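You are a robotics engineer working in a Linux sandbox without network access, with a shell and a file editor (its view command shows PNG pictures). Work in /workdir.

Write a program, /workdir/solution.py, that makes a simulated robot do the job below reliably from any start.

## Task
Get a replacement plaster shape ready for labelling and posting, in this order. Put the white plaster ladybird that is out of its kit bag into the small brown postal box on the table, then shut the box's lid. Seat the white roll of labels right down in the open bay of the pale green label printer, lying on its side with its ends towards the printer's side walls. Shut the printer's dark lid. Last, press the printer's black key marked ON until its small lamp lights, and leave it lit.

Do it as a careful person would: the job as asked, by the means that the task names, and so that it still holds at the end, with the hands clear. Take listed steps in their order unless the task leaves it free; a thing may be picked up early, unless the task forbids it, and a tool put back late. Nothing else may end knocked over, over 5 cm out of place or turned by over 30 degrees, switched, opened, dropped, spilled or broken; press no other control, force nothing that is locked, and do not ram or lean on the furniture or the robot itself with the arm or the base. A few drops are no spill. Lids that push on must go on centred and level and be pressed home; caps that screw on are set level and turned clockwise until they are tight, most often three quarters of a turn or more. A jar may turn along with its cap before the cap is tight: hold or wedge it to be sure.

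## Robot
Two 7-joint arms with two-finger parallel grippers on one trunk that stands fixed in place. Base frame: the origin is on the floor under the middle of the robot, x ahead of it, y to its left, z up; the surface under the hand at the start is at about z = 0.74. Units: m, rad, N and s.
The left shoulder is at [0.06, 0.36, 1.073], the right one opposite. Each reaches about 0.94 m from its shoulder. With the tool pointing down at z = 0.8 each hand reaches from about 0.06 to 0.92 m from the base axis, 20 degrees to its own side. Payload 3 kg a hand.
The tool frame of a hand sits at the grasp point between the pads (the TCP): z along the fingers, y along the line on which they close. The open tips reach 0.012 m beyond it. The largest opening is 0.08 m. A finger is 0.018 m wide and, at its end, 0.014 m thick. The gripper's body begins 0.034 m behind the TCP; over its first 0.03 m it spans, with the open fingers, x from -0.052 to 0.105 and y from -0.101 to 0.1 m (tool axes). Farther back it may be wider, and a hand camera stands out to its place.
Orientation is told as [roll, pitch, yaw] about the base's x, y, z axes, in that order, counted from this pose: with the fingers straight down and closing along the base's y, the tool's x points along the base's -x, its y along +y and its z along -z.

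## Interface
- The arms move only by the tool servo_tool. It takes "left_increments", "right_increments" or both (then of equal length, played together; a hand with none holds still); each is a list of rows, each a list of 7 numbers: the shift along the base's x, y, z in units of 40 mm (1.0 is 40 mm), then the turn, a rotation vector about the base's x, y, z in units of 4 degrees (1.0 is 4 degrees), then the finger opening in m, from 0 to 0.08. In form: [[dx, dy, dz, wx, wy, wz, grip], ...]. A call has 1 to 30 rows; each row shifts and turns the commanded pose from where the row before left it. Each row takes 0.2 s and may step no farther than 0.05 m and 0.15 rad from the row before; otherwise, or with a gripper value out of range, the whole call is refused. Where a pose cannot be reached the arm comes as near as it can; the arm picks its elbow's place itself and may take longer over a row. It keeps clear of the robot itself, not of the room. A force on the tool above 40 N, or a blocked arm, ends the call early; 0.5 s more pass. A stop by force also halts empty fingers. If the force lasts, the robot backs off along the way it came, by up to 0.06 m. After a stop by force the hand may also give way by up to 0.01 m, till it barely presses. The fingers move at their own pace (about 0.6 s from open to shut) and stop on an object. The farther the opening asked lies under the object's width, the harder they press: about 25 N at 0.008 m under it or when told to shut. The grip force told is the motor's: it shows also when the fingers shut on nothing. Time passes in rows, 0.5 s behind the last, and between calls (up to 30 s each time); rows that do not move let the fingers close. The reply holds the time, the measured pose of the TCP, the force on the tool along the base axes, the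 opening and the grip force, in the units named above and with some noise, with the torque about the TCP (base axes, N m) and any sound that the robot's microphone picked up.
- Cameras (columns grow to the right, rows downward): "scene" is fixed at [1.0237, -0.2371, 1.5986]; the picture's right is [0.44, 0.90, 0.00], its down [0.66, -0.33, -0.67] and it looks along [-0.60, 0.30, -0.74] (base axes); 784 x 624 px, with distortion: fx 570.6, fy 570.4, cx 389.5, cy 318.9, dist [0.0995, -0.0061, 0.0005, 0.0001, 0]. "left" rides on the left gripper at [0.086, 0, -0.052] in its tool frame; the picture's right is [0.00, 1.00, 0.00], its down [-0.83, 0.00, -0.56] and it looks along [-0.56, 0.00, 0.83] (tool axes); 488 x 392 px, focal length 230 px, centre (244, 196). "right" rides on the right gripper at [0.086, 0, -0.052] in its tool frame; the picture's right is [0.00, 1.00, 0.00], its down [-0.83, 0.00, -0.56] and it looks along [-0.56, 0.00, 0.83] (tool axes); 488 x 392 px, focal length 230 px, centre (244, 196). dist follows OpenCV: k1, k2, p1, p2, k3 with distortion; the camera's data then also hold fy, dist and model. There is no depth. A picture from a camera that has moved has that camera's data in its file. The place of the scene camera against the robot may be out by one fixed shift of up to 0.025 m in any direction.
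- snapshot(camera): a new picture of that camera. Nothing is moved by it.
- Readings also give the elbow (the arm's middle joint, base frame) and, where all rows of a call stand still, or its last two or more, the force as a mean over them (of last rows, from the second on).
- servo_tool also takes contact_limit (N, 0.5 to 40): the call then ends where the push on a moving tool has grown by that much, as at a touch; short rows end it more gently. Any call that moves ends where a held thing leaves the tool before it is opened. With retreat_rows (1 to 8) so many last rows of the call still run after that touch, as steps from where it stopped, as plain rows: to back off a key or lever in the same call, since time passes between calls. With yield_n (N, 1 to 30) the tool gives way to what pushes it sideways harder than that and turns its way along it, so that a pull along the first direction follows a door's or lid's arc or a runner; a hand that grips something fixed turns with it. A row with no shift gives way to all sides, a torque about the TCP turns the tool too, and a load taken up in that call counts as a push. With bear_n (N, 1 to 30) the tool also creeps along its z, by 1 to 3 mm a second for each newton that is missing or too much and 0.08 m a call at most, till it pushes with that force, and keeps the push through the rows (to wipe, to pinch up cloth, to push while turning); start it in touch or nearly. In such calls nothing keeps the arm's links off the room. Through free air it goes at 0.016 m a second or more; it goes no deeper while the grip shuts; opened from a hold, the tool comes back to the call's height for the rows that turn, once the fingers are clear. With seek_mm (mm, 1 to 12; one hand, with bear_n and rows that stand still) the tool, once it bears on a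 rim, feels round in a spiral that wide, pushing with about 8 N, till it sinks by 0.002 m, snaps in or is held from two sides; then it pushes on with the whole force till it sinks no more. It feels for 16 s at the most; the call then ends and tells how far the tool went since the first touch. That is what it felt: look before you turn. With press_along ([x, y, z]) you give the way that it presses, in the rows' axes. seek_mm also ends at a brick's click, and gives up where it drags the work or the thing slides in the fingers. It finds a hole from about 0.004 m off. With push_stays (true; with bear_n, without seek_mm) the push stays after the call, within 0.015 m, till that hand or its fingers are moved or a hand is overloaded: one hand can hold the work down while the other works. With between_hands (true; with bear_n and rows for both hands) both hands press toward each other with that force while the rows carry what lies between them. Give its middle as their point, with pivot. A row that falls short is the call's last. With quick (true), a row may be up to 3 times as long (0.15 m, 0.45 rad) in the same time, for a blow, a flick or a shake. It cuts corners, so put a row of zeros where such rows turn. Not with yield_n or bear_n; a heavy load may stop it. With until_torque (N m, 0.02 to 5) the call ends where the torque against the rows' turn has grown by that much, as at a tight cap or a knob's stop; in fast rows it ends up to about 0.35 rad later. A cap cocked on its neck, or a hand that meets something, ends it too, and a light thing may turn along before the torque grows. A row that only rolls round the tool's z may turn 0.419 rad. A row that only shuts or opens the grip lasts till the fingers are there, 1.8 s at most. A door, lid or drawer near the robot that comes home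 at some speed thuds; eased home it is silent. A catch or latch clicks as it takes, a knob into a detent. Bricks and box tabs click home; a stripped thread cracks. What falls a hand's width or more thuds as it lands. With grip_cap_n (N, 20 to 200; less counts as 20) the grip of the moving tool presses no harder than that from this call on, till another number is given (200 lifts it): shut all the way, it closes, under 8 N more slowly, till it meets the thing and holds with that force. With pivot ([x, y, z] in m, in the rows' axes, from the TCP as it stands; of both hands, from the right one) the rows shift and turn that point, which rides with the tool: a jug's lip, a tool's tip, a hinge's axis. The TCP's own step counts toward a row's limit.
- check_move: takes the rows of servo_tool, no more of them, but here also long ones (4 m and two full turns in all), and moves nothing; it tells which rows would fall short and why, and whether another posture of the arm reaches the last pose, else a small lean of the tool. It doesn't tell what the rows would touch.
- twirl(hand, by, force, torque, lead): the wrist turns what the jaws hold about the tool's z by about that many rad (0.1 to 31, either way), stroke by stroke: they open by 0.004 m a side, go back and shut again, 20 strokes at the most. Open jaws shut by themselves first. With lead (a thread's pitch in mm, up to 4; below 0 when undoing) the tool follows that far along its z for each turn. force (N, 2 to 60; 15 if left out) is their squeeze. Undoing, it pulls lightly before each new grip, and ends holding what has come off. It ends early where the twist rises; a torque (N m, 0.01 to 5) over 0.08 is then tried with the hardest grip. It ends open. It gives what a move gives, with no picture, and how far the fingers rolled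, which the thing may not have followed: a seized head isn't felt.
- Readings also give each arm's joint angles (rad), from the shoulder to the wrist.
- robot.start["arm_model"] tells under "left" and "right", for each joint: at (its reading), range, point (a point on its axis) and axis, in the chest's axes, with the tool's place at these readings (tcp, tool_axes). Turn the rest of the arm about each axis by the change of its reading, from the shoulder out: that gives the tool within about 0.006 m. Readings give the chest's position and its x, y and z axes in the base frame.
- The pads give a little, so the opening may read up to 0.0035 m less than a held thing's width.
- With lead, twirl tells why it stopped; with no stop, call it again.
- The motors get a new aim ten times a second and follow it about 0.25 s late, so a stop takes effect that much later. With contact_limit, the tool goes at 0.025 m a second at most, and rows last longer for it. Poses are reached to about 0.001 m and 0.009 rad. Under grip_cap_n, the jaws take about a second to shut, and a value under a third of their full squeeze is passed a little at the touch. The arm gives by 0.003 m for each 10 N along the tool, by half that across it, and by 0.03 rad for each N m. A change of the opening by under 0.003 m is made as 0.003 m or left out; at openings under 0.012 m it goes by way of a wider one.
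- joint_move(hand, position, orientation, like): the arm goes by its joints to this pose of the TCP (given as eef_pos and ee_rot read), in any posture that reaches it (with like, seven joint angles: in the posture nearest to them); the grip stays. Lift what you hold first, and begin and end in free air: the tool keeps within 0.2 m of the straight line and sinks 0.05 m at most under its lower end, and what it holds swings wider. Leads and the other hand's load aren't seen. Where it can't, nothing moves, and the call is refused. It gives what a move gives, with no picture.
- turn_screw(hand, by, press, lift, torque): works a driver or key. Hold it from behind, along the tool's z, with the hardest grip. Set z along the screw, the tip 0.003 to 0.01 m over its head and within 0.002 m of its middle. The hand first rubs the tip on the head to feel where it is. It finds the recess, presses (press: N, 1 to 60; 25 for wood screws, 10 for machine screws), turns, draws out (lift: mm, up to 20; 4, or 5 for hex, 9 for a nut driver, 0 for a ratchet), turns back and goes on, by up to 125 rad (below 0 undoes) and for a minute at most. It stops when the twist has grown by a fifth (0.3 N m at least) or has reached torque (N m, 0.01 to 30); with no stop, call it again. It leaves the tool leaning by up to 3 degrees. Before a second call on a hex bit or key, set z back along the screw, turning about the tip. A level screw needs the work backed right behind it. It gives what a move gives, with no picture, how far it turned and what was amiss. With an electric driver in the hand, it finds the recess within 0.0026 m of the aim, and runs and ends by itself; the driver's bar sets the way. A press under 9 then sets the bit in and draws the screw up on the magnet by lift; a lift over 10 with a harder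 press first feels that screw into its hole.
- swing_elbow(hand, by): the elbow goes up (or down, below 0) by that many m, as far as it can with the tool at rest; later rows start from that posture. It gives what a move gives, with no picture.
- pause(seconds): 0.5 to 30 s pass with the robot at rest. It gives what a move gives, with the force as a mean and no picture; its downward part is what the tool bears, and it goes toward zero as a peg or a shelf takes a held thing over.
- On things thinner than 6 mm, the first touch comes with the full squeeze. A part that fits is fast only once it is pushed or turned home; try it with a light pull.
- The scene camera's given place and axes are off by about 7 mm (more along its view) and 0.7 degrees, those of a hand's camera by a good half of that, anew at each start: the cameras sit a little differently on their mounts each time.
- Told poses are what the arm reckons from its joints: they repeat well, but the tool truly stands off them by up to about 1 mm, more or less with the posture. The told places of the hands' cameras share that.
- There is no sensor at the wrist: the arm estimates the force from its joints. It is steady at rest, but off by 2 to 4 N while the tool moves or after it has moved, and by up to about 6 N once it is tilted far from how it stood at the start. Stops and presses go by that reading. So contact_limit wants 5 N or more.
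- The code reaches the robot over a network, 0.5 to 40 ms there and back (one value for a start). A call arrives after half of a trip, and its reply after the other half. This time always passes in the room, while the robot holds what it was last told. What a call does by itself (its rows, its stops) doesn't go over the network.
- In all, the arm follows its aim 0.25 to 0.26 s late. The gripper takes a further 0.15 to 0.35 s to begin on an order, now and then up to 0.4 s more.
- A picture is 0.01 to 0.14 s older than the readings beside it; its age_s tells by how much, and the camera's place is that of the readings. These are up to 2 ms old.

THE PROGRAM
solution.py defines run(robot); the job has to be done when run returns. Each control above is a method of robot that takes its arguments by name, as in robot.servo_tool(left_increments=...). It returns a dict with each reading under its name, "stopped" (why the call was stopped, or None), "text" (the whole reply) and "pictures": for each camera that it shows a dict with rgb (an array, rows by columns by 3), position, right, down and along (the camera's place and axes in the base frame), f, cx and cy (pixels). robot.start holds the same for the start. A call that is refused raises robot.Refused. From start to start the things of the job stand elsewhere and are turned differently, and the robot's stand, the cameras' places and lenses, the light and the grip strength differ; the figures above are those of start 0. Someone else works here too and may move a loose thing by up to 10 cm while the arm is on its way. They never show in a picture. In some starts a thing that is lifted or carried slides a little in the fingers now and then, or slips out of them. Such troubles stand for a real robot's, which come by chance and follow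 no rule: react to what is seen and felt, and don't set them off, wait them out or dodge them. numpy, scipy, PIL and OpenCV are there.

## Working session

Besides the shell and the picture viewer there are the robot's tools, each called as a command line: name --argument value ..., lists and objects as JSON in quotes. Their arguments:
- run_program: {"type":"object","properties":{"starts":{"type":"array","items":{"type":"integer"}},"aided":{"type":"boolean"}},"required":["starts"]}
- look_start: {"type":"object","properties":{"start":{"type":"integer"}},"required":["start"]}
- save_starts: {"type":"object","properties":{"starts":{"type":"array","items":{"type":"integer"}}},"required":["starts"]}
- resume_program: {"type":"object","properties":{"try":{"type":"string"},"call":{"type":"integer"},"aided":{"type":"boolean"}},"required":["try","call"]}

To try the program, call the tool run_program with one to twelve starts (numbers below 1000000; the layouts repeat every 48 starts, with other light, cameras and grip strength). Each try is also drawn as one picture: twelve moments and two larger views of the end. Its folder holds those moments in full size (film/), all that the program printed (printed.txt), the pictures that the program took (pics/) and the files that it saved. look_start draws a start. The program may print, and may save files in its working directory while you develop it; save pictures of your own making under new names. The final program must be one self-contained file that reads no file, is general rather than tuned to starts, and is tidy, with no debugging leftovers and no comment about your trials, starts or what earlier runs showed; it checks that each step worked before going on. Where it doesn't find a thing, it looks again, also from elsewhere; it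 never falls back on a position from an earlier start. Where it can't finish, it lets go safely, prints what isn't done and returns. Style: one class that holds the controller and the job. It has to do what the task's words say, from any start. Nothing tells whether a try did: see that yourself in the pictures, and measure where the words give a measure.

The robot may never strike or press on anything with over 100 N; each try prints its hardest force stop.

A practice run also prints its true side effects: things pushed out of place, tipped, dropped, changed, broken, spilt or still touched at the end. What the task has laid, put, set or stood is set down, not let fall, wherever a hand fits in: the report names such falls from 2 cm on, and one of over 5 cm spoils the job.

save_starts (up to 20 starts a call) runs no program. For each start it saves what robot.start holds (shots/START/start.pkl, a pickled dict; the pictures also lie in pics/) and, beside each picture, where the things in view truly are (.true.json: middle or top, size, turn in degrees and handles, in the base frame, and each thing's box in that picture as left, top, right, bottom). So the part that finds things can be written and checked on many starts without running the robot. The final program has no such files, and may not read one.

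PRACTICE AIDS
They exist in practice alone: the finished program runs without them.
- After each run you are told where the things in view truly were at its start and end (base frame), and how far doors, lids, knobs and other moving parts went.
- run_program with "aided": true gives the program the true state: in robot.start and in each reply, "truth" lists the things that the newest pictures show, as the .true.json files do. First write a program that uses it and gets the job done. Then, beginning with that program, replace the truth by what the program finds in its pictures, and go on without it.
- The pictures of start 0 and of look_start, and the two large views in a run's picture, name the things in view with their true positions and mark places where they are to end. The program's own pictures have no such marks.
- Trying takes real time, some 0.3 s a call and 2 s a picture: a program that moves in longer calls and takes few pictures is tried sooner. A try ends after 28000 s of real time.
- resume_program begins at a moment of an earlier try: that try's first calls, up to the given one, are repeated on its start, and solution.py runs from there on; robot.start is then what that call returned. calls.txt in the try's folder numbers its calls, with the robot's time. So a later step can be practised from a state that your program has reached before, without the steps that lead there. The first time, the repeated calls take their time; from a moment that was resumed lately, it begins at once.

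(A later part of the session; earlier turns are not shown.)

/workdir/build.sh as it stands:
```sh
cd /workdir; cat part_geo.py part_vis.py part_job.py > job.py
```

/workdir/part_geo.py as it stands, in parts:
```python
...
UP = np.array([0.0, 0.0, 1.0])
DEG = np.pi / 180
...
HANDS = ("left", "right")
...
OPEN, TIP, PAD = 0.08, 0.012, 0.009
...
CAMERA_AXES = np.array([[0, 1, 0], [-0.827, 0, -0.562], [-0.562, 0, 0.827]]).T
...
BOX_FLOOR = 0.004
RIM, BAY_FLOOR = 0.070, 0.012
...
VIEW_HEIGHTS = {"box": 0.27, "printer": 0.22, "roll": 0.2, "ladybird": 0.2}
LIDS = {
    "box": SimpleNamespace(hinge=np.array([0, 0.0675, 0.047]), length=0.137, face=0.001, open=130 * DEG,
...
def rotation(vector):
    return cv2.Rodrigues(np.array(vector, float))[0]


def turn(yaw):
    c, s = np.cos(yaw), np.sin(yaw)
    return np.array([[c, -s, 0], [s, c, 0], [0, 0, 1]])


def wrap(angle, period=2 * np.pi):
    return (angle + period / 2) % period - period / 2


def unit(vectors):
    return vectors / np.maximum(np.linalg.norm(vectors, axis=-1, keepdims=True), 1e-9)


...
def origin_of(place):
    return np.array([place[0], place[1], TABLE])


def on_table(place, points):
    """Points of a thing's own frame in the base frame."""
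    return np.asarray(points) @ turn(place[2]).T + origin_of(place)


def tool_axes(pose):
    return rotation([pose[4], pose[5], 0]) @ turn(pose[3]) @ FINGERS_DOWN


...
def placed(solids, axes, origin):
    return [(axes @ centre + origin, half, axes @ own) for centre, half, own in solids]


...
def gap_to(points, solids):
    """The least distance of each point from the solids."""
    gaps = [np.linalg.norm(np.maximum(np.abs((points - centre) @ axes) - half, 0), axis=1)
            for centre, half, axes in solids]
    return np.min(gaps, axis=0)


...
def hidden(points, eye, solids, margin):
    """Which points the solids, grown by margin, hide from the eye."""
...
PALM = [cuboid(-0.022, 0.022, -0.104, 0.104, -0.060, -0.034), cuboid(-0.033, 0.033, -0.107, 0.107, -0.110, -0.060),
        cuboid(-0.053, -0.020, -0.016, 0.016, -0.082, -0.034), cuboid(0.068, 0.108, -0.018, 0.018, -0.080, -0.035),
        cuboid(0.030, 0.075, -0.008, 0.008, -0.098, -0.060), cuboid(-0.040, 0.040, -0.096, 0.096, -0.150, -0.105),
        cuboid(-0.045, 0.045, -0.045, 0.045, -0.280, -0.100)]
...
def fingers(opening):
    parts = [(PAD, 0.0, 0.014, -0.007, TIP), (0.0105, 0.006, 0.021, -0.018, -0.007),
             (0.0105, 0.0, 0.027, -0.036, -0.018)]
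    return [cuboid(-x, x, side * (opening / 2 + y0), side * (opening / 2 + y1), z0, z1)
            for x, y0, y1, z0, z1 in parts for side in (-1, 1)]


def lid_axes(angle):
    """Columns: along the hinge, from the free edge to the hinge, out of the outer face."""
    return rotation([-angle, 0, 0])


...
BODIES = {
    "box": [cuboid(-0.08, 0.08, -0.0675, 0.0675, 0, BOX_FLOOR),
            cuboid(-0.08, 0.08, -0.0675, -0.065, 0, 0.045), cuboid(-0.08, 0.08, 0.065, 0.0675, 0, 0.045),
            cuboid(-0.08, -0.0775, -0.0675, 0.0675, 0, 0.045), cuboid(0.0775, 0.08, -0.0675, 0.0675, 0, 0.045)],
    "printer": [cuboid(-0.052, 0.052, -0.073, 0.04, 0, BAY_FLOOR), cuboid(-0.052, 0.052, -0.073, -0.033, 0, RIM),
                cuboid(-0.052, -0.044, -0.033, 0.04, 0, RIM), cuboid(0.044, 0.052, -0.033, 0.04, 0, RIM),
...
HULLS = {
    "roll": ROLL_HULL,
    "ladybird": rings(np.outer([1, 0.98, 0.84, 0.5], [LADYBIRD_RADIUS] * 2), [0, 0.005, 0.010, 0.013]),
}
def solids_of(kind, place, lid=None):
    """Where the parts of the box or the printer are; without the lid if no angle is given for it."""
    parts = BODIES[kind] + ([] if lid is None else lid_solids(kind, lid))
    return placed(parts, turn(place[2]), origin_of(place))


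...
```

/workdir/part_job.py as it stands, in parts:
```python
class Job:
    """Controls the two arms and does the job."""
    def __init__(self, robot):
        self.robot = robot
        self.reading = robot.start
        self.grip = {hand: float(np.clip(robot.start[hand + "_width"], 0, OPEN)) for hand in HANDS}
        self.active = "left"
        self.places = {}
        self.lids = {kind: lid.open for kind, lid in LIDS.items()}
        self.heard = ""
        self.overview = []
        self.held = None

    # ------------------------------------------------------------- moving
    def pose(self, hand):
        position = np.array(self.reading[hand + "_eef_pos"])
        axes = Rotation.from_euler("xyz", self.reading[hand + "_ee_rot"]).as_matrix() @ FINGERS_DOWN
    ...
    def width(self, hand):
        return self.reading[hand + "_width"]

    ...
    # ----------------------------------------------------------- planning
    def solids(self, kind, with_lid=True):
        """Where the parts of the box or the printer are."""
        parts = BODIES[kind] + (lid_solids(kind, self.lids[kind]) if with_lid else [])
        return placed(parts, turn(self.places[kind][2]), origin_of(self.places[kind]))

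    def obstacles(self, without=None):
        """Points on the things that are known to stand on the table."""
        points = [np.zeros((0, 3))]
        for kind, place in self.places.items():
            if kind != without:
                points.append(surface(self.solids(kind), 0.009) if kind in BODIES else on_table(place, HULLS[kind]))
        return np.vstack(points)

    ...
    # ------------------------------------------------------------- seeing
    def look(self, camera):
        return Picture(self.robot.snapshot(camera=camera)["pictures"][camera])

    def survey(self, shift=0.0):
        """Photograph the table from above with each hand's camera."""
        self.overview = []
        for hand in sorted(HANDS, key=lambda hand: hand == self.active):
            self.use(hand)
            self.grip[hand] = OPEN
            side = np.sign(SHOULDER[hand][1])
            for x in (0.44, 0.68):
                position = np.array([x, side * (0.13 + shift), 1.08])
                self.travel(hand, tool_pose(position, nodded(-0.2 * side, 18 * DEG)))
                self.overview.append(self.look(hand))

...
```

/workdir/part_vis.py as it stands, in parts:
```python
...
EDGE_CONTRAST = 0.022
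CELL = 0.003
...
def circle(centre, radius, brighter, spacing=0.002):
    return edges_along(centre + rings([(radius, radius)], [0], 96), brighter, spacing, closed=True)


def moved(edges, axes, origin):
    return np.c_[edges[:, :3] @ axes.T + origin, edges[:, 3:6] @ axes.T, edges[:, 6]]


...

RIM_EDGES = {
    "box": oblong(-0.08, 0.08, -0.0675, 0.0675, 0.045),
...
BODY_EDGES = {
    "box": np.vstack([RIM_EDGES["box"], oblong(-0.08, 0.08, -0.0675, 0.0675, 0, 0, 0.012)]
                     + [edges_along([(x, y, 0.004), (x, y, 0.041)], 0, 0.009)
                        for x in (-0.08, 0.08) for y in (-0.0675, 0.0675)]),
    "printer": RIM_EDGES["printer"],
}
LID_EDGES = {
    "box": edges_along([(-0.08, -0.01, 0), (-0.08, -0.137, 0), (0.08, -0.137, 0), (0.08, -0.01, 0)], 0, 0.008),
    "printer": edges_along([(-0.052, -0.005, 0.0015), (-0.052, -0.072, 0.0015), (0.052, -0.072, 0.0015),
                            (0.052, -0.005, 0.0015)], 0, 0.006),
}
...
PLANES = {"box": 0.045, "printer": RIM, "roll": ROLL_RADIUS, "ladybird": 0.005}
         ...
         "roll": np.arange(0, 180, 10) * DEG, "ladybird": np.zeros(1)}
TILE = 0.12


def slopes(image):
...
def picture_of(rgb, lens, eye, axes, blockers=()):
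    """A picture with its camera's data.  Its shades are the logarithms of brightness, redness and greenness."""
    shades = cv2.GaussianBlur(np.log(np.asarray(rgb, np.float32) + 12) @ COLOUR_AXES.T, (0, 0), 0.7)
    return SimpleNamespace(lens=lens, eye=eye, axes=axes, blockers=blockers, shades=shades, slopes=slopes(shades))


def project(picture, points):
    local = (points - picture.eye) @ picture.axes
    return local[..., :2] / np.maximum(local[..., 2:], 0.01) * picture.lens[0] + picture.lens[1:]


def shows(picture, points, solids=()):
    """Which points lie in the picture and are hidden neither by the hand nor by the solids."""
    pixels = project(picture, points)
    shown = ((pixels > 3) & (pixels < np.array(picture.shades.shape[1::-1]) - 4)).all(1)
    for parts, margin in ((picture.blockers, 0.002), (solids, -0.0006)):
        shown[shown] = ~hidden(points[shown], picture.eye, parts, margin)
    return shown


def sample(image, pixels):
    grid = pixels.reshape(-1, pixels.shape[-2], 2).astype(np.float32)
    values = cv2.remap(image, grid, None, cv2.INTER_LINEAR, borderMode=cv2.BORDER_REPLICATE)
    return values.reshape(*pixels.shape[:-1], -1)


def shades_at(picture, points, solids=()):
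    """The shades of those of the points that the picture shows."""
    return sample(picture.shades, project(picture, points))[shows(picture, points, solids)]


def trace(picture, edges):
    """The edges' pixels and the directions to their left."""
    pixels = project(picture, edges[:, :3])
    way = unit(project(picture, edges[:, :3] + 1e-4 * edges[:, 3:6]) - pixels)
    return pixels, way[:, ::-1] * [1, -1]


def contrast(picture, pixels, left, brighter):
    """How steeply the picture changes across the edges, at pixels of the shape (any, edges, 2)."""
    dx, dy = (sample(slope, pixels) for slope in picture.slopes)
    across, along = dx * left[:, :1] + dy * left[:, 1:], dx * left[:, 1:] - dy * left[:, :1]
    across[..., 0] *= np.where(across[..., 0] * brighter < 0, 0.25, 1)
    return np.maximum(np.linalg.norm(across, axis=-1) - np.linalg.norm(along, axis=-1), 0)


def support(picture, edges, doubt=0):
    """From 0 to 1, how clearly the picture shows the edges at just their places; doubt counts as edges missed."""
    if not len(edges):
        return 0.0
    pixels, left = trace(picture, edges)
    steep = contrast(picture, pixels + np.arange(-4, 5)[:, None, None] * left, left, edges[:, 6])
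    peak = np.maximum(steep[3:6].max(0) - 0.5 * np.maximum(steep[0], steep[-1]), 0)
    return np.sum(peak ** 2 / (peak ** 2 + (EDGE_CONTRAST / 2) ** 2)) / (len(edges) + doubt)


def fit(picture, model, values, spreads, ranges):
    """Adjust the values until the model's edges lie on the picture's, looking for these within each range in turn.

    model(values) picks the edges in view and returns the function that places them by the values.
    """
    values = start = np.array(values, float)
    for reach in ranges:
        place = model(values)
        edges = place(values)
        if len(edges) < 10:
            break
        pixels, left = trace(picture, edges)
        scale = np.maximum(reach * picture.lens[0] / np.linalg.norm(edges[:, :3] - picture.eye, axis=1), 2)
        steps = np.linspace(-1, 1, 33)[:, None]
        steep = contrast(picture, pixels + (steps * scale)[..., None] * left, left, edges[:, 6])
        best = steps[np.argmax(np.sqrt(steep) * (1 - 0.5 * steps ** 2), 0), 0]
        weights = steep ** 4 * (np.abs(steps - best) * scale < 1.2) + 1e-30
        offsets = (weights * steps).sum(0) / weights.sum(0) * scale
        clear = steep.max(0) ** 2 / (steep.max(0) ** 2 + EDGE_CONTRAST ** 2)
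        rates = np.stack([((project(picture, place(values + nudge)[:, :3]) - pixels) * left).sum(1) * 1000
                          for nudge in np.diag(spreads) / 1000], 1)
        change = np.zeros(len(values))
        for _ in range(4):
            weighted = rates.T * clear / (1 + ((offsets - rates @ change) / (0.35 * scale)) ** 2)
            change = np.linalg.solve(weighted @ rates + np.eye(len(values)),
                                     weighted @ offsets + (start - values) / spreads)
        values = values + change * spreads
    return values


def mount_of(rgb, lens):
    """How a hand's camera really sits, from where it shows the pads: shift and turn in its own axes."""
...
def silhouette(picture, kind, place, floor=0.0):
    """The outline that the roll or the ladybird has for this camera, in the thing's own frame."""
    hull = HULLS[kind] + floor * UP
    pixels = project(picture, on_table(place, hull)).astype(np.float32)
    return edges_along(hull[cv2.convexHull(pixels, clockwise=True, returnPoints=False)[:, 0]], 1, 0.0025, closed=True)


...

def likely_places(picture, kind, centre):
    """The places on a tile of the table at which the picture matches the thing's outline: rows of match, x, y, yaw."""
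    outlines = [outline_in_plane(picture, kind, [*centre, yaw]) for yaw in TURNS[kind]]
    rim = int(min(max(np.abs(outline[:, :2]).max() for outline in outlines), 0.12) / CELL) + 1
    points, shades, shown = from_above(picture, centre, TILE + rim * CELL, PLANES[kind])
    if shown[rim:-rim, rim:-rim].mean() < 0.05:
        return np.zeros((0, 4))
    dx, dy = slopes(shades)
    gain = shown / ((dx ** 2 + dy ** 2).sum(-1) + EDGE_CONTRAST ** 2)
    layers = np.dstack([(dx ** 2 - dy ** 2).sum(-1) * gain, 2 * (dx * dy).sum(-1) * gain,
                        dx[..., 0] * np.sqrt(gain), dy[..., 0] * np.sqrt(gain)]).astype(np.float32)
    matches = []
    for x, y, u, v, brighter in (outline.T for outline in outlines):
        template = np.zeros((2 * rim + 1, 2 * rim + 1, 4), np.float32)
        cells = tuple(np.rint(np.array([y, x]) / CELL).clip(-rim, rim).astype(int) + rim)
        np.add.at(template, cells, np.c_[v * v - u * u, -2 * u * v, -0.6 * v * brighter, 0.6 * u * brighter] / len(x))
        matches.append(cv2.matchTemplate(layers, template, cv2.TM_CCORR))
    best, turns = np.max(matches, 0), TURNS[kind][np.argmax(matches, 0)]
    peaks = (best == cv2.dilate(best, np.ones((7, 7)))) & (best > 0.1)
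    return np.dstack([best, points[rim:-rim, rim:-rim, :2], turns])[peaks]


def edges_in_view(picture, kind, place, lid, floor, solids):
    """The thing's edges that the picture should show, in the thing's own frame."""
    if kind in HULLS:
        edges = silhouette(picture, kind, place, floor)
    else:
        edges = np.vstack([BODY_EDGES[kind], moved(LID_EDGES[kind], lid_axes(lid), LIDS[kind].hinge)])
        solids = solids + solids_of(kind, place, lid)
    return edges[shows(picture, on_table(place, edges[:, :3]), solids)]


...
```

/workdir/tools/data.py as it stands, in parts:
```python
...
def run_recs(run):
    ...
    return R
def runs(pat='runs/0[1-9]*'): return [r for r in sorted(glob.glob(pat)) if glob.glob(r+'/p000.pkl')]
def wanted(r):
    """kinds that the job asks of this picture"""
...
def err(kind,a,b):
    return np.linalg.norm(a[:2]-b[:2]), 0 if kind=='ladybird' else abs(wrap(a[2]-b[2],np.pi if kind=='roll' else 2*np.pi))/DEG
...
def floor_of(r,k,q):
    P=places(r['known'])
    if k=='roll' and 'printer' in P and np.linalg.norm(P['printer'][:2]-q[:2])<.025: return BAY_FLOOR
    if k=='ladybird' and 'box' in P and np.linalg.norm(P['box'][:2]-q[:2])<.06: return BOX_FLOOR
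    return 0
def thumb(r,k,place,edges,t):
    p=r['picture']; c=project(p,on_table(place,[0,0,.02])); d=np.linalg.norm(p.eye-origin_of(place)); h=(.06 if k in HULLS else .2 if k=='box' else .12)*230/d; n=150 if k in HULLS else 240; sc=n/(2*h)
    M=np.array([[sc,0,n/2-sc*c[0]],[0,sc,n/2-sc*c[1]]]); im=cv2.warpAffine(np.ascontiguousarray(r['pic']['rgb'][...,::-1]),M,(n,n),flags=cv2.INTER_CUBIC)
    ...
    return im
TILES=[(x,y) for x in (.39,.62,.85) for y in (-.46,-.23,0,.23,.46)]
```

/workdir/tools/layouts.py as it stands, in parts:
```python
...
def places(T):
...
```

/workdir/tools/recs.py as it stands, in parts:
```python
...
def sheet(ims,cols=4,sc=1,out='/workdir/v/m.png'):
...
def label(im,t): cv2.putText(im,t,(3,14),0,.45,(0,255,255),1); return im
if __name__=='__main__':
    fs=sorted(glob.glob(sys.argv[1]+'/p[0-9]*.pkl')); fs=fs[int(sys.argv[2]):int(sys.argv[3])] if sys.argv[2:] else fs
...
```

View /workdir/v/m.png

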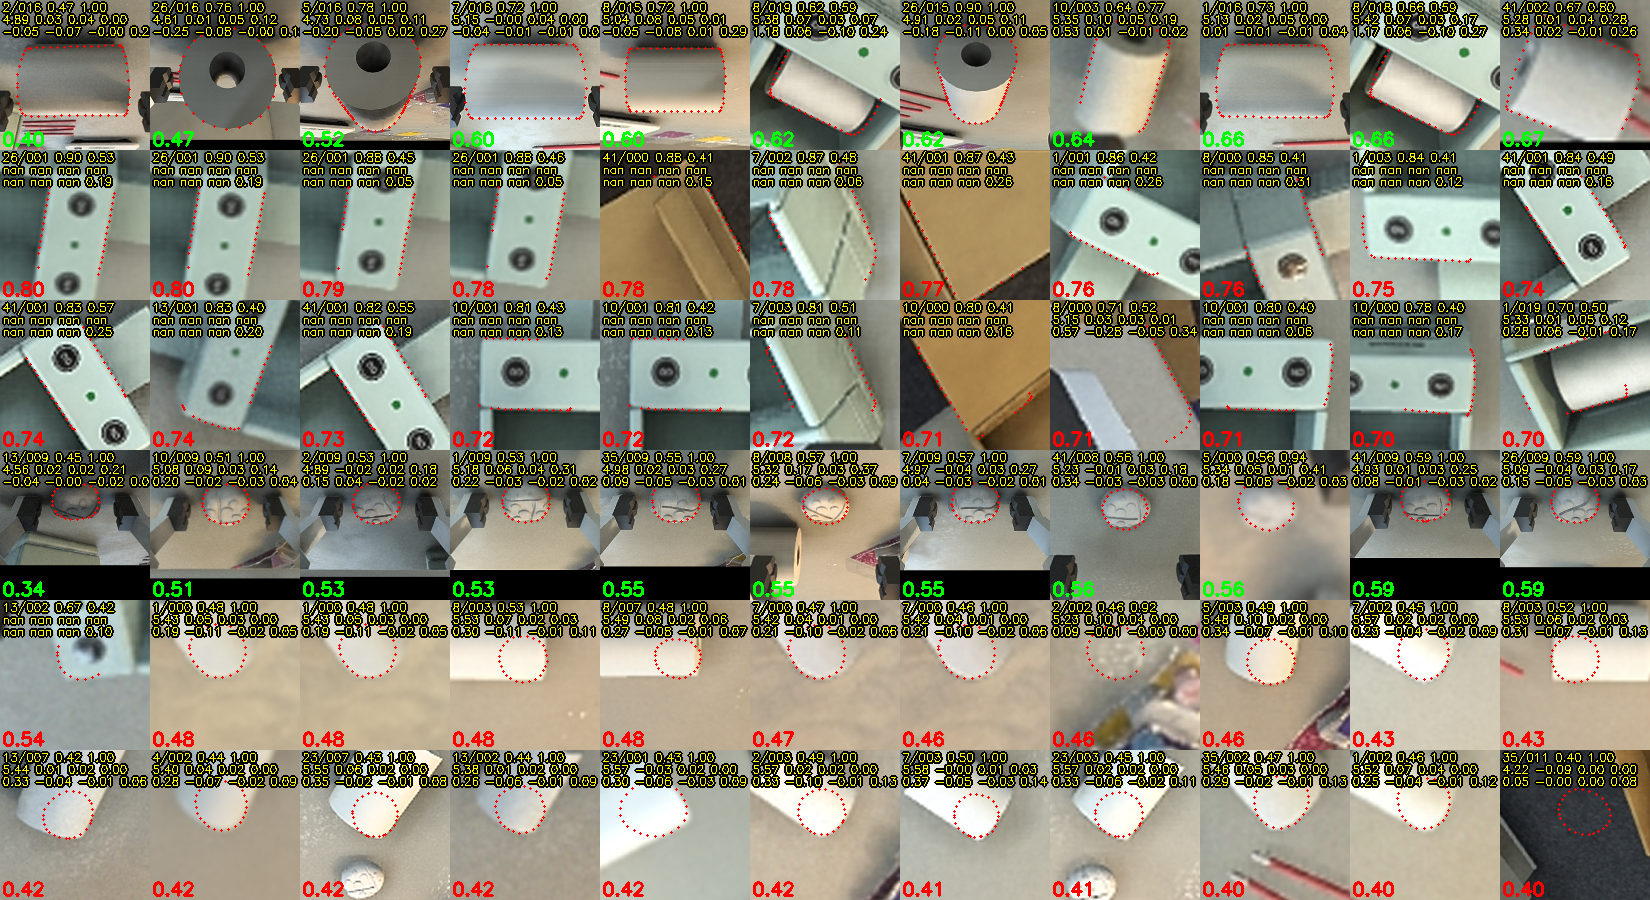

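```bash
cd /workdir && python3 - <<'E'
s=open('part_vis.py').read()
a=s.index('def support('); b=s.index('def fit(')
s=s[:a]+'''def support(picture, edges, solids=()):
    """From 0 to 1, how clearly the picture shows the edges at just their places; those out of sight count a little."""
    count, edges = len(edges), edges[shows(picture, edges[:, :3], solids)]
    if not len(edges):
        return 0.0
    pixels, left = trace(picture, edges)
    steps = np.arange(-4, 5)[:, None] * np.maximum(0.0009 * pixels_per_metre(picture, edges), 1)
    steep = contrast(picture, pixels + steps[..., None] * left, left, edges[:, 6])
    peak = np.maximum(steep[3:6].max(0) - 0.5 * np.maximum(steep[0], steep[-1]), 0)
    return np.sum(peak ** 2 / (peak ** 2 + (EDGE_CONTRAST / 2) ** 2)) / (0.8 * len(edges) + 0.2 * count)


'''+s[b:]
s=s.replace("np.maximum(reach * picture.lens[0] / np.linalg.norm(edges[:, :3] - picture.eye, axis=1), 2)","np.maximum(reach * pixels_per_metre(picture, edges), 2)")
s=s.replace('''def shows(''','''def pixels_per_metre(picture, edges):
    return picture.lens[0] / np.linalg.norm(edges[:, :3] - picture.eye, axis=1)


def shows(''')
s=s.replace("def likely_places(picture, kind, centre):","def likely_places(picture, kind, centre, solids):").replace("TILE + rim * CELL, PLANES[kind])","TILE + rim * CELL, PLANES[kind], solids)")
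s=s.replace("TILE = 0.12\n","TILE = 0.12\nTILES = list(itertools.product((0.39, 0.62, 0.85), (-0.46, -0.23, 0, 0.23, 0.46)))\n")
a=s.index('def edges_in_view')
s=s[:a]+'''def own_edges(picture, kind, place, lid, floor):
    """The thing's edges that it does not itself hide from the camera, in its own frame."""
    if kind in HULLS:
        return silhouette(picture, kind, place, floor)
    edges = np.vstack([BODY_EDGES[kind], moved(LID_EDGES[kind], lid_axes(lid), LIDS[kind].hinge)])
    return edges[~hidden(on_table(place, edges[:, :3]), picture.eye, solids_of(kind, place, lid), -0.0006)]


def ramp(value, bad, good):
    return np.clip(np.nan_to_num((value - bad) / (good - bad)), 0, 1)


def looks(picture, points, solids):
    """The middle shades at the points in view, and the share of them that lie on sharp edges."""
    pixels = project(picture, points[shows(picture, points, solids)])
    if len(pixels) < 5:
        return np.full(4, np.nan)
    steep = np.sqrt(sum((sample(slope, pixels) ** 2).sum(-1) for slope in picture.slopes))
    return np.r_[np.median(sample(picture.shades, pixels), 0), np.mean(steep > 2.5 * EDGE_CONTRAST)]


def likeness(picture, kind, place, edges, solids):
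    """From 0 to 1, how well the colours at a place suit the thing."""
    if kind == "box":
        _, red, _, _ = looks(picture, on_table(place, level_grid(0.065, -0.055, 0.055, 0.045)), solids)
        return ramp(red, 0.12, 0.25)
    if kind == "printer":
        _, red, green, _ = looks(picture, on_table(place, PANEL), solids)
        return ramp(red, 0.35, 0.2) * ramp(green, -0.02, 0.03)
    outline = edges[:, :3]
    middle = outline.mean(0)
    light, red, green, busy = looks(picture, np.vstack([middle + (outline - middle) * k for k in (0.25, 0.5, 0.75)]),
                                    solids)
    outward = unit((outline - middle) * [1, 1, 0])
    around = looks(picture, np.vstack([outline + outward * k for k in (0.008, 0.014, 0.02)]), solids)
    white = ramp(abs(red - 0.04), 0.32, 0.16) * ramp(abs(green - 0.025), 0.1, 0.04)
    if kind == "roll":
        return white * ramp(busy, 0.6, 0.28) * ramp(light - around[0], -0.9, 0.05)
    return white * ramp(around[3], 0.4, 0.08) * ramp(light - around[0], -0.3, 0.05)


def sighting_of(picture, kind, place, lid, floor, solids):
    """Fit a thing to the picture from a guess at its place, and judge the fit from 0 to 1."""
    def model(guess):
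        edges = own_edges(picture, kind, guess, lid, floor)
        edges = edges[shows(picture, on_table(guess, edges[:, :3]), solids)]
        return lambda values: moved(edges, turn(values[2]), origin_of(values))

    place = fit(picture, model, place, [0.01, 0.01, 1e-3 if kind == "ladybird" else 0.15], (0.007, 0.004, 0.002, 0.002))
    edges = moved(own_edges(picture, kind, place, lid, floor), turn(place[2]), origin_of(place))
    score = support(picture, edges, solids) * likeness(picture, kind, place, edges, solids)
    return SimpleNamespace(place=place, lid=lid, score=score)


def lid_scores(picture, kind, place, angles, solids):
    """For each angle, from 0 to 1, how well the picture shows the lid standing at it."""
    lid, solids = LIDS[kind], solids + solids_of(kind, place)
    face = level_grid(LID_EDGES[kind][:, 0].max() - 0.005, 0.008 - lid.length, -0.015, lid.face)
    panel = looks(picture, on_table(place, PANEL), ())
    scores = []
    for angle in angles:
        light, red, _ = shades_at(picture, on_table(place, face @ lid_axes(angle).T + lid.hinge), solids).T
        suits = ramp(red, 0.12, 0.25) if kind == "box" else ramp(panel[0] - light, 0.1, 0.35)
        edges = moved(moved(LID_EDGES[kind], lid_axes(angle), lid.hinge), turn(place[2]), origin_of(place))
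        scores.append(support(picture, edges, solids) * suits.sum() / (len(suits) + 1))
    return np.array(scores)
'''
s=s.replace('''def moved(edges''','''def level_grid(half_width, y0, y1, z):
    return np.array(list(itertools.product(np.linspace(-half_width, half_width, 5), np.linspace(y0, y1, 5), [z])))


def moved(edges''')
s=s.replace('''RIM_EDGES = {''','''PANEL = level_grid(0.016, -0.067, -0.039, RIM)
RIM_EDGES = {''')
open('part_vis.py','w').write(s)

j=open('part_job.py').read()
a=j.index('    def solids(self, kind'); b=j.index('    def obstacles(')
j=j[:a]+'''    def solids(self, kind, with_lid=True):
        """Where the parts of the box or the printer are."""
        return solids_of(kind, self.places[kind], self.lids[kind] if with_lid else None)

'''+j[b:]
a=j.index('    def look(self'); b=j.index('    def survey(')
j=j[:a]+'''    def look(self, hand):
        """A new picture from a hand's camera, with the camera's place corrected by where it shows the pads."""
        return self.develop(hand, self.robot.snapshot(camera=hand)["pictures"][hand])

    def develop(self, hand, shot):
        lens = np.array([shot["f"], shot["cx"] - 0.5, shot["cy"] - 0.5])
        if self.width(hand) > OPEN - 0.001 and len(self.pad_views[hand]) < 5:
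            self.pad_views[hand].append(shot["rgb"])
            self.mounts[hand] = mount_of(np.mean(self.pad_views[hand], 0), lens)
        shift, swing = self.mounts[hand].reshape(2, 3)
        axes = np.column_stack([shot["right"], shot["down"], shot["along"]]) @ rotation(-swing)
        pose = self.pose(hand)
        parts = PALM[:1] + fingers(self.width(hand)) + ([self.held.solid] if self.held else [])
        return picture_of(shot["rgb"], lens, shot["position"] - axes @ shift, axes,
                          placed(parts, tool_axes(pose), pose[:3]))

    def holder_of(self, place):
        """The box or the printer, if the place lies in its hollow."""
        for kind, room in HOLLOWS.items():
            if kind in self.places:
                offset = (origin_of(place) - origin_of(self.places[kind])) @ turn(self.places[kind][2])
                if (np.abs(offset[:2]) < room.size).all():
                    return kind
        return None

    def find(self, kind, picture, near=None):
        """The best sighting of a thing in the picture, about a place or on the whole table; None if there is none."""
        solids = [part for other in BODIES if other in self.places and other != kind for part in self.solids(other)]
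        matches = np.vstack([likely_places(picture, kind, tile, solids) for tile in (TILES if near is None else [near[:2]])])
        guesses = list(matches[np.argsort(-matches[:, 0])][:GUESSES[kind], 1:])
        if kind == "box":
            guesses += [guess + [0, 0, np.pi] for guess in guesses]

        def judged(guess, lid):
            holder = kind in HULLS and self.holder_of(guess)
            floor = HOLLOWS[holder].floor if holder else 0.0
            sighting = sighting_of(picture, kind, guess, lid, floor, solids)
            if kind in HULLS and solids:
                core = on_table(sighting.place, 0.8 * HULLS[kind] + (floor + 0.003) * UP)
                sighting.score *= gap_to(core, solids).min() > 0
            stays = near is not None and place_change(kind, near, sighting.place) < 0.012
            sighting.rank = sighting.score * (1.25 if stays else 1)
            return sighting

        sightings = [judged(guess, self.lids.get(kind)) for guess in guesses + ([] if near is None else [near])]
        best = max(sightings, key=lambda sighting: sighting.rank, default=None)
        if best and kind in LIDS:
            angles = np.arange(0, LIDS[kind].open + 3 * DEG, 2 * DEG)
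            scores = lid_scores(picture, kind, best.place, angles, solids)
            best.scores = scores
            scores = scores + 0.2 * np.exp(-((angles - best.lid) / (3 * DEG)) ** 2)
            best = judged(best.place, angles[np.argmax(scores)]); best.scores = scores
        return best if best and best.rank > SEEN else None

'''+j[b:]
j=j.replace('''        self.held = None

    # ---''','''        self.held = None
        self.pad_views = {hand: [] for hand in HANDS}
        self.mounts = {hand: np.zeros(6) for hand in HANDS}

    # ---''',1)
open('part_job.py','w').write(j)
g=open('part_geo.py').read()
g=g.replace('''LIDS = {''','''HOLLOWS = {"box": SimpleNamespace(size=(0.07, 0.06), floor=BOX_FLOOR),
           "printer": SimpleNamespace(size=(0.025, 0.02), floor=BAY_FLOOR)}
LIDS = {''',1)
g=g.replace('''def tool_axes(''','''def place_change(kind, old, new):
    """About how far the parts of a thing move from one place to another."""
    swing = wrap(new[2] - old[2], np.pi if kind == "roll" else 2 * np.pi) * (kind != "ladybird")
    return np.linalg.norm([*(new[:2] - old[:2]), 0.04 * swing])


def tool_axes(''',1)
open('part_geo.py','w').write(g)
s=open('part_vis.py').read()
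s=s.replace("TILE = 0.12\n",'GUESSES = {"box": 4, "printer": 4, "roll": 16, "ladybird": 16}\nSEEN = 0.5    # the least score of a sighting\nTILE = 0.12\n')
open('part_vis.py','w').write(s)
E
sh build.sh; sed -i '/^TILES=/d' tools/data.py
cat > tools/viseval.py <<'E'
from data import *; import time, multiprocessing as mp
cv2.setNumThreads(1)
def fake(r):
    J=Job.__new__(Job); J.places=dict(r['places']); J.lids=dict(r['lids']); J.held=None; return J
def do(run):
    rows=[]; job.SEEN=0
    for r in run_recs(run):
        for k in wanted(r):
            if KINDS and k not in KINDS: continue
            J=fake(r); glob_='survey' in r['chain'] or 'search' in r['chain']; K=places(r['known'])
            if glob_ and 'kinds' not in r: J.places={n:K[n] for n in (('printer','box') if k in HULLS else ('printer',) if k=='box' else ()) if n in K}
            rng=np.random.default_rng(len(rows)); near=None if glob_ else r['places'][k]+rng.normal(0,1,3)*[.002,.002,.02]
            t0=time.time(); s=J.find(k,r['picture'],near); dt=time.time()-t0; t=r['true'].get(k)
            if t is None and k in K and k in BODIES: t=K[k]
            tl=r['tlid'].get(k,0); sc=s.score if s else 0
            e=err(k,s.place,t) if s and t is not None else (9,0)
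            le=(s.lid-tl)/DEG if s and k in LIDS else 0
            q=s.place if s else t if t is not None else np.array([.6,0,0])
            ed=moved(own_edges(r['picture'],k,q,s.lid if s else tl,floor_of(r,k,q)),turn(q[2]),origin_of(q))
            d=np.zeros(3)
            if s and t is not None: d=(origin_of(s.place)-origin_of(t))@(r['picture'].axes@CAMERA_AXES.T)
            rows.append(dict(k=k,name=r['name'],glob=glob_,sc=sc,e=e,le=le,dt=dt,d=d,there=t is not None,chain=r['chain'][:2],scores=getattr(s,'scores',None),tl=tl,
                im=thumb(r,k,q,ed,'%s %s|%.2f %.1fmm %.1fd lid%+.0f'%(r['name'],r['chain'][0][:8],sc,e[0]*1000,e[1],le))))
    return rows
if __name__=='__main__':
    KINDS=[a for a in sys.argv[1:] if a in PLANES]; pats=[a for a in sys.argv[1:] if a not in PLANES] or ['runs/0[1-9]*']
    with mp.Pool(2) as pool: rows=sum(pool.map(do,[r for p in pats for r in runs(p)]),[])
    pickle.dump(rows,open('v/eval.pkl','wb')); bad=[]
    for k in KINDS or PLANES:
        for g in (True,False):
            R=[r for r in rows if r['k']==k and r['glob']==g]; ok=[r for r in R if r['e'][0]<.01 and r['e'][1]<12]; no=[r for r in R if not (r['e'][0]<.01 and r['e'][1]<12)]
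            if not ok: continue
            print(k,'global' if g else 'near',len(ok),'/',len(R),'dt %.2f'%np.mean([r['dt'] for r in R]),'score',np.percentile([r['sc'] for r in ok],[0,5,50]).round(2),'mm',(np.percentile([r['e'][0] for r in ok],[50,95,100])*1000).round(1),'deg',np.percentile([r['e'][1] for r in ok],[50,95,100]).round(1),'bias',(np.mean([r['d'] for r in ok],0)*1000).round(1),'lid',np.sort(np.abs([r['le'] for r in ok]))[-4:].round(),'false',np.sort([r['sc'] for r in no])[::-1][:5].round(2))
            if g:
                best={}
                for r in R: n=r['name'].split('/')[0]; best.setdefault(n,[0,0]); i=0 if any(r is o for o in ok) else 1; best[n][i]=max(best[n][i],r['sc'])
                print('   best-of-survey true/false:',sorted([(round(float(a),2),round(float(b),2),n) for n,(a,b) in best.items()],key=lambda x:x[0]-x[1])[:3])
            bad+=sorted(no,key=lambda r:-r['sc'])[:2]+sorted(ok,key=lambda r:r['sc'])[:0 if g else 2]+[r for r in ok if abs(r['le'])>4 or (not g and r['e'][0]>.0035)][:4]
    sheet([r['im'] if r['im'].shape[0]==240 else cv2.resize(r['im'],(240,240)) for r in bad],8)
E
time python3 tools/viseval.py
```

```text
box global 37 / 48 dt 2.19 score [0.6  0.75 0.91] mm [2.2 5.  5.8] deg [0.4 1.1 1.5] bias [0.2 0.5 0.1] lid [130. 130. 130. 130.] false [0.86 0.7  0.7  0.53 0.  ]
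   best-of-survey true/false: [(0.91, 0.86, '010_23'), (0.92, 0.7, '010_1'), (0.92, 0.7, '010_4')]
box near 48 / 48 dt 0.33 score [0.51 0.53 0.86] mm [2.5 5.6 6.9] deg [0.3 0.6 1. ] bias [-2.2 -0.1  0. ] lid [130. 130. 130. 130.] false []
printer global 40 / 48 dt 2.67 score [0.66 0.85 0.95] mm [2.4 4.6 7.2] deg [0.7 3.  4.4] bias [-0.1 -0.2 -0. ] lid [108. 110. 110. 110.] false [0.79 0.66 0.57 0.47 0.44]
   best-of-survey true/false: [(0.95, 0.79, '010_2'), (0.96, 0.66, '010_26'), (0.97, 0.57, '010_10')]
printer near 73 / 74 dt 0.35 score [0.74 0.8  0.93] mm [1.7 2.9 3.6] deg [0.5 1.9 2.1] bias [ 0.3  0.4 -0. ] lid [ 4.  6. 20. 72.] false [0.34]
roll global 35 / 48 dt 1.16 score [0.68 0.73 0.89] mm [2.7 5.3 5.6] deg [0.8 3.3 4.7] bias [-0.6 -0.4 -0.2] lid [0 0 0 0] false [0.71 0.65 0.63 0.6  0.59]
   best-of-survey true/false: [(0.87, 0.71, '010_10'), (0.94, 0.65, '010_8'), (0.9, 0.6, '010_2')]
roll near 75 / 76 dt 0.27 score [0.44 0.69 0.94] mm [1.2 3.  3.8] deg [0.3 1.  1.8] bias [-0.8 -0.1 -0. ] lid [0 0 0 0] false [0.61]
ladybird global 35 / 48 dt 0.40 score [0.57 0.64 0.98] mm [3.3 7.5 7.8] deg [0. 0. 0.] bias [-2.5  0.4 -0.8] lid [0 0 0 0] false [0.54 0.52 0.45 0.44 0.42]
   best-of-survey true/false: [(0.99, 0.54, '010_1'), (0.98, 0.52, '010_7'), (0.94, 0.45, '010_23')]
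ladybird near 49 / 50 dt 0.16 score [0.45 0.66 0.96] mm [1.9 4.  5.5] deg [0. 0. 0.] bias [-1.5 -0.1  0. ] lid [0 0 0 0] false [0.3]
real	3m16.067s
user	6m18.720s
sys	0m0.654s
```

View /workdir/v/m.png

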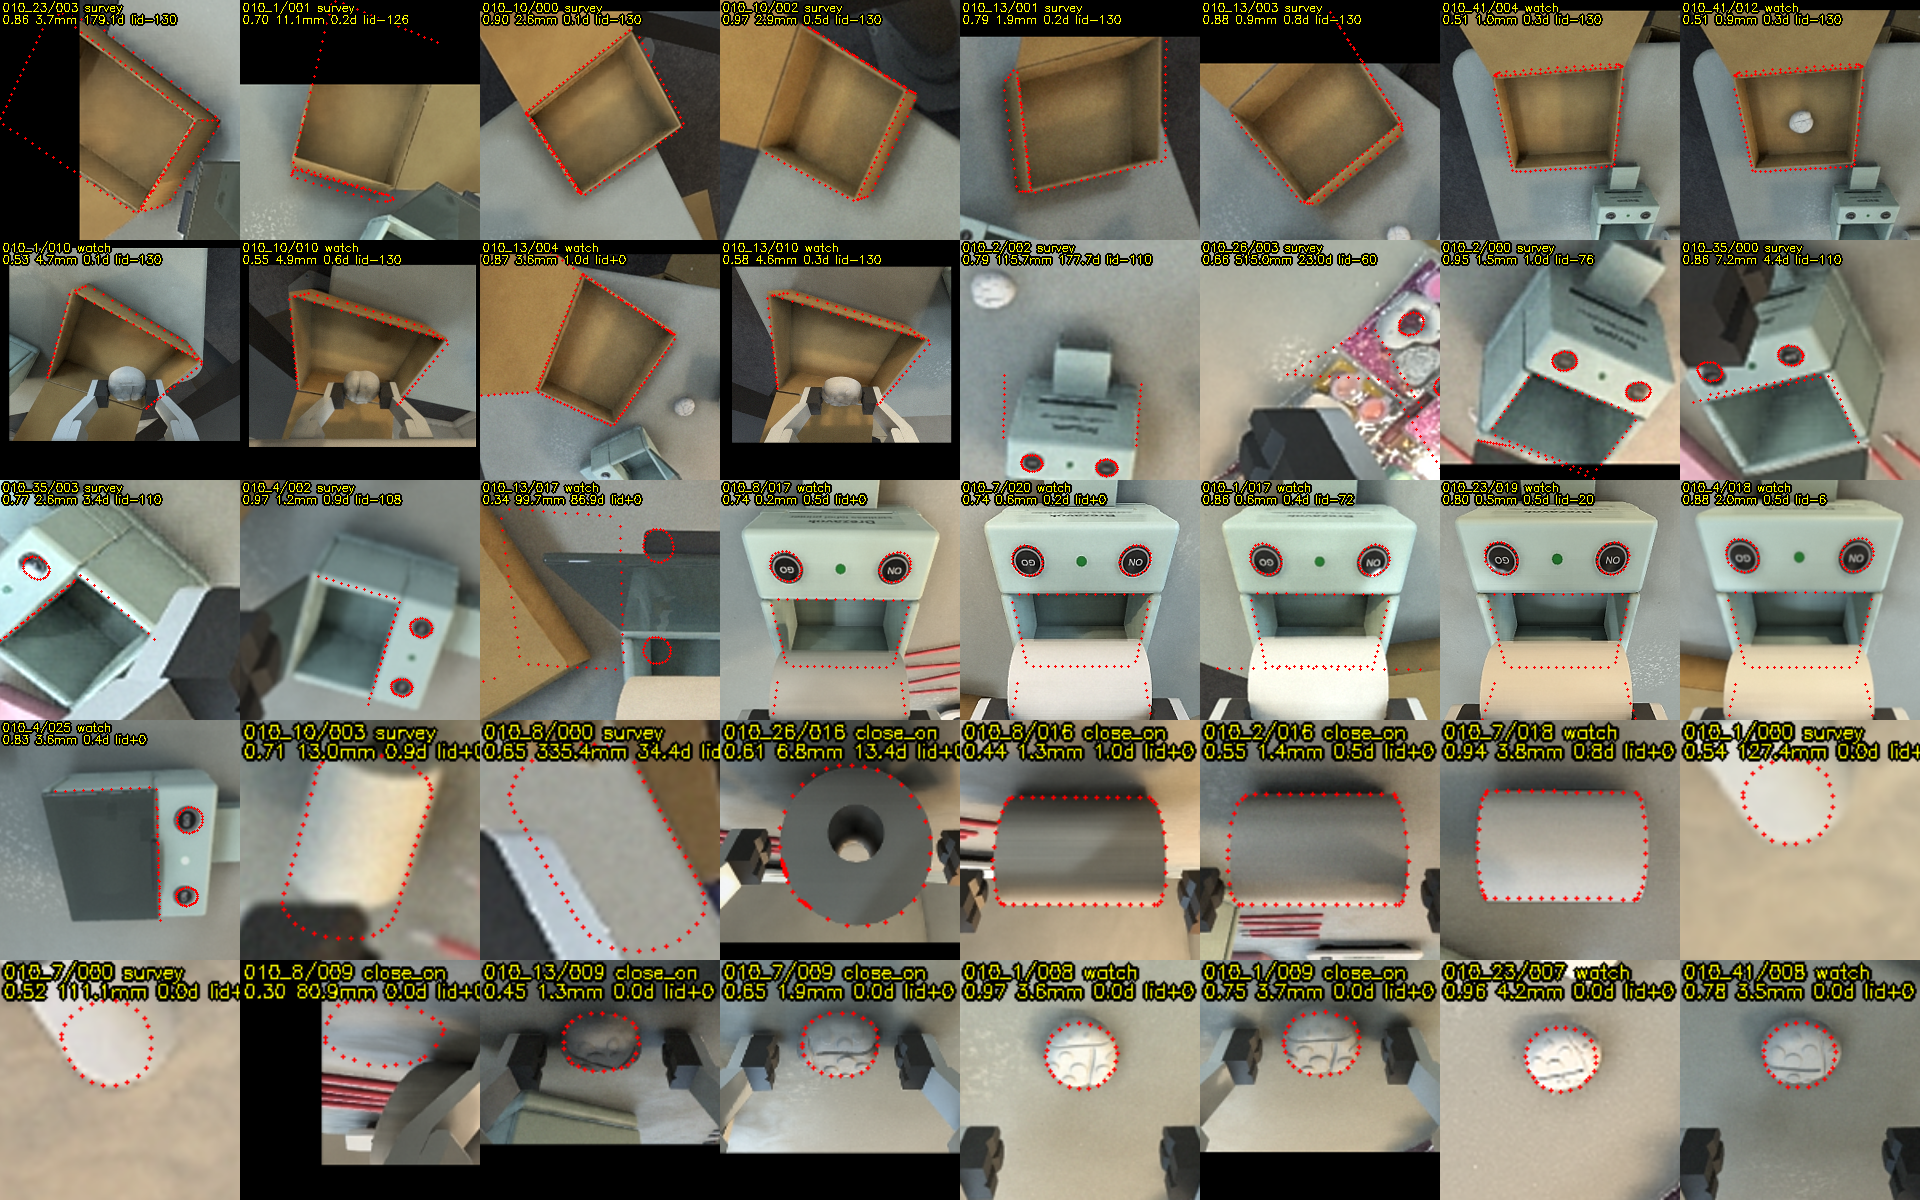

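```bash
cd /workdir && cat > tools/cache.py <<'E'
from data import *
# overlay at true pose
sel=sys.argv[2:]; k=sys.argv[1]; ims=[]
for a in sel:
    run,n=a.split('/'); r=run_recs('runs/'+run.replace('_','_start'))[int(n)]; p=r['picture']; q=r['true'][k]
    e=moved(own_edges(p,k,q,r['tlid'].get(k),floor_of(r,k,q)),turn(q[2]),origin_of(q))
    c=project(p,on_table(q,[0,0,.03 if k in BODIES else .007])); d=np.linalg.norm(p.eye-origin_of(q)); h={'box':.125,'printer':.11,'roll':.06,'ladybird':.03}[k]*230/d; N=620 if k in BODIES else 300; sc=N/(2*h)
    M=np.array([[sc,0,N/2-sc*c[0]],[0,sc,N/2-sc*c[1]]]); im=cv2.warpAffine(np.ascontiguousarray(r['pic']['rgb'][...,::-1]),M,(N,N),flags=cv2.INTER_CUBIC)
    for u in project(p,e[:,:3]): cv2.circle(im,tuple((M@[*u,1]).round().astype(int)),1,(0,0,255),-1)
    ims.append(label(im,a))
sheet(ims,3 if k in BODIES else 6)
E
mv tools/cache.py tools/overlay.py; python3 tools/overlay.py box 010_1/4 010_1/10 010_13/4 010_1/13 010_41/4 010_7/4
```

```text
(no output)
```

View /workdir/v/m.png

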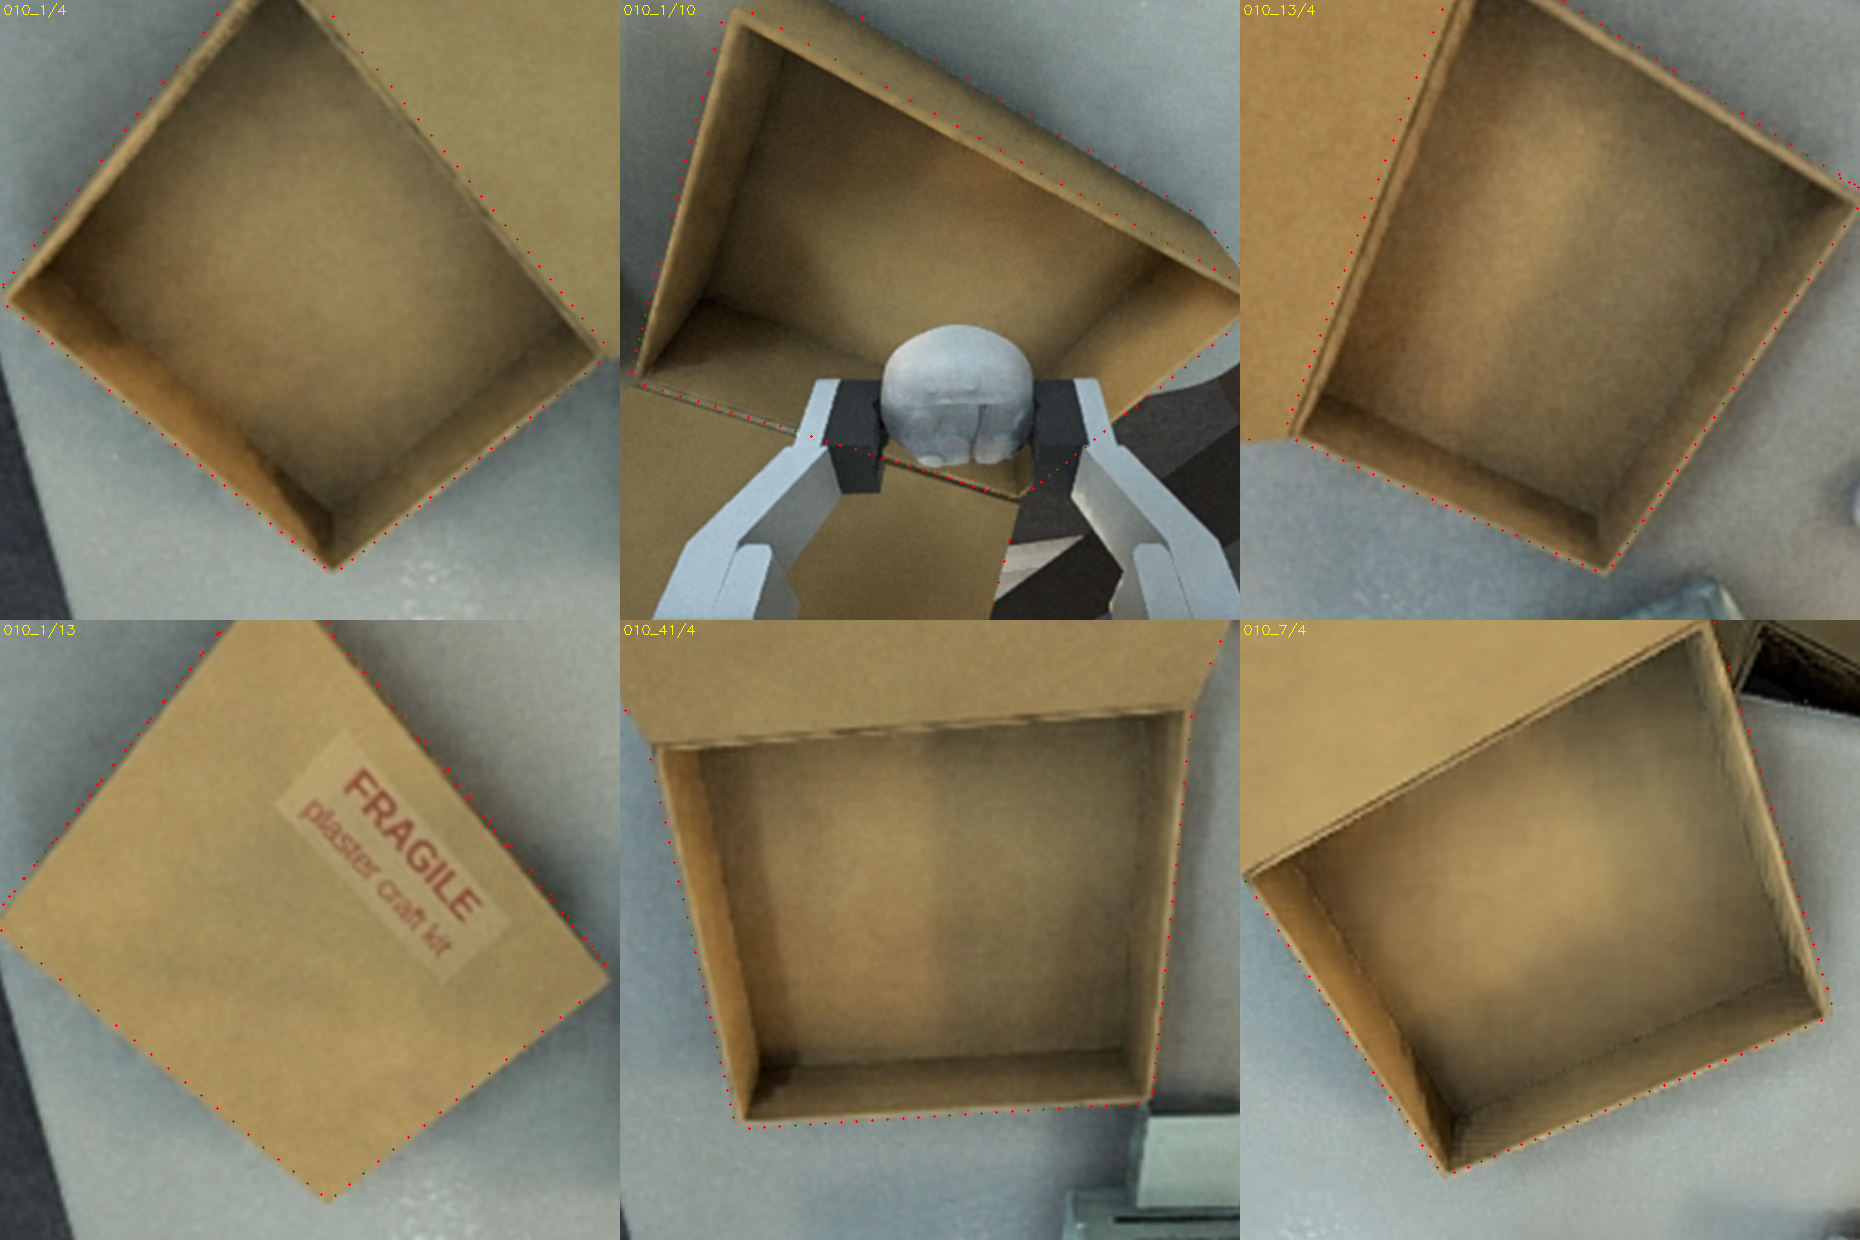

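```bash
cd /workdir && python3 tools/overlay.py ladybird 010_1/7 010_1/8 010_1/9 010_23/7 010_23/8 010_23/9 010_41/7 010_41/8 010_41/9 010_5/8 010_5/9 010_8/8 && cp v/m.png v/a.png && python3 tools/overlay.py printer 010_1/5 010_1/21 010_2/5 && python3 -c "
import cv2,numpy as np
a=cv2.imread('v/a.png');b=cv2.imread('v/m.png');cv2.imwrite('v/m.png',np.vstack([a,b[:,:1800]]))"
```

```text
(no output)
```

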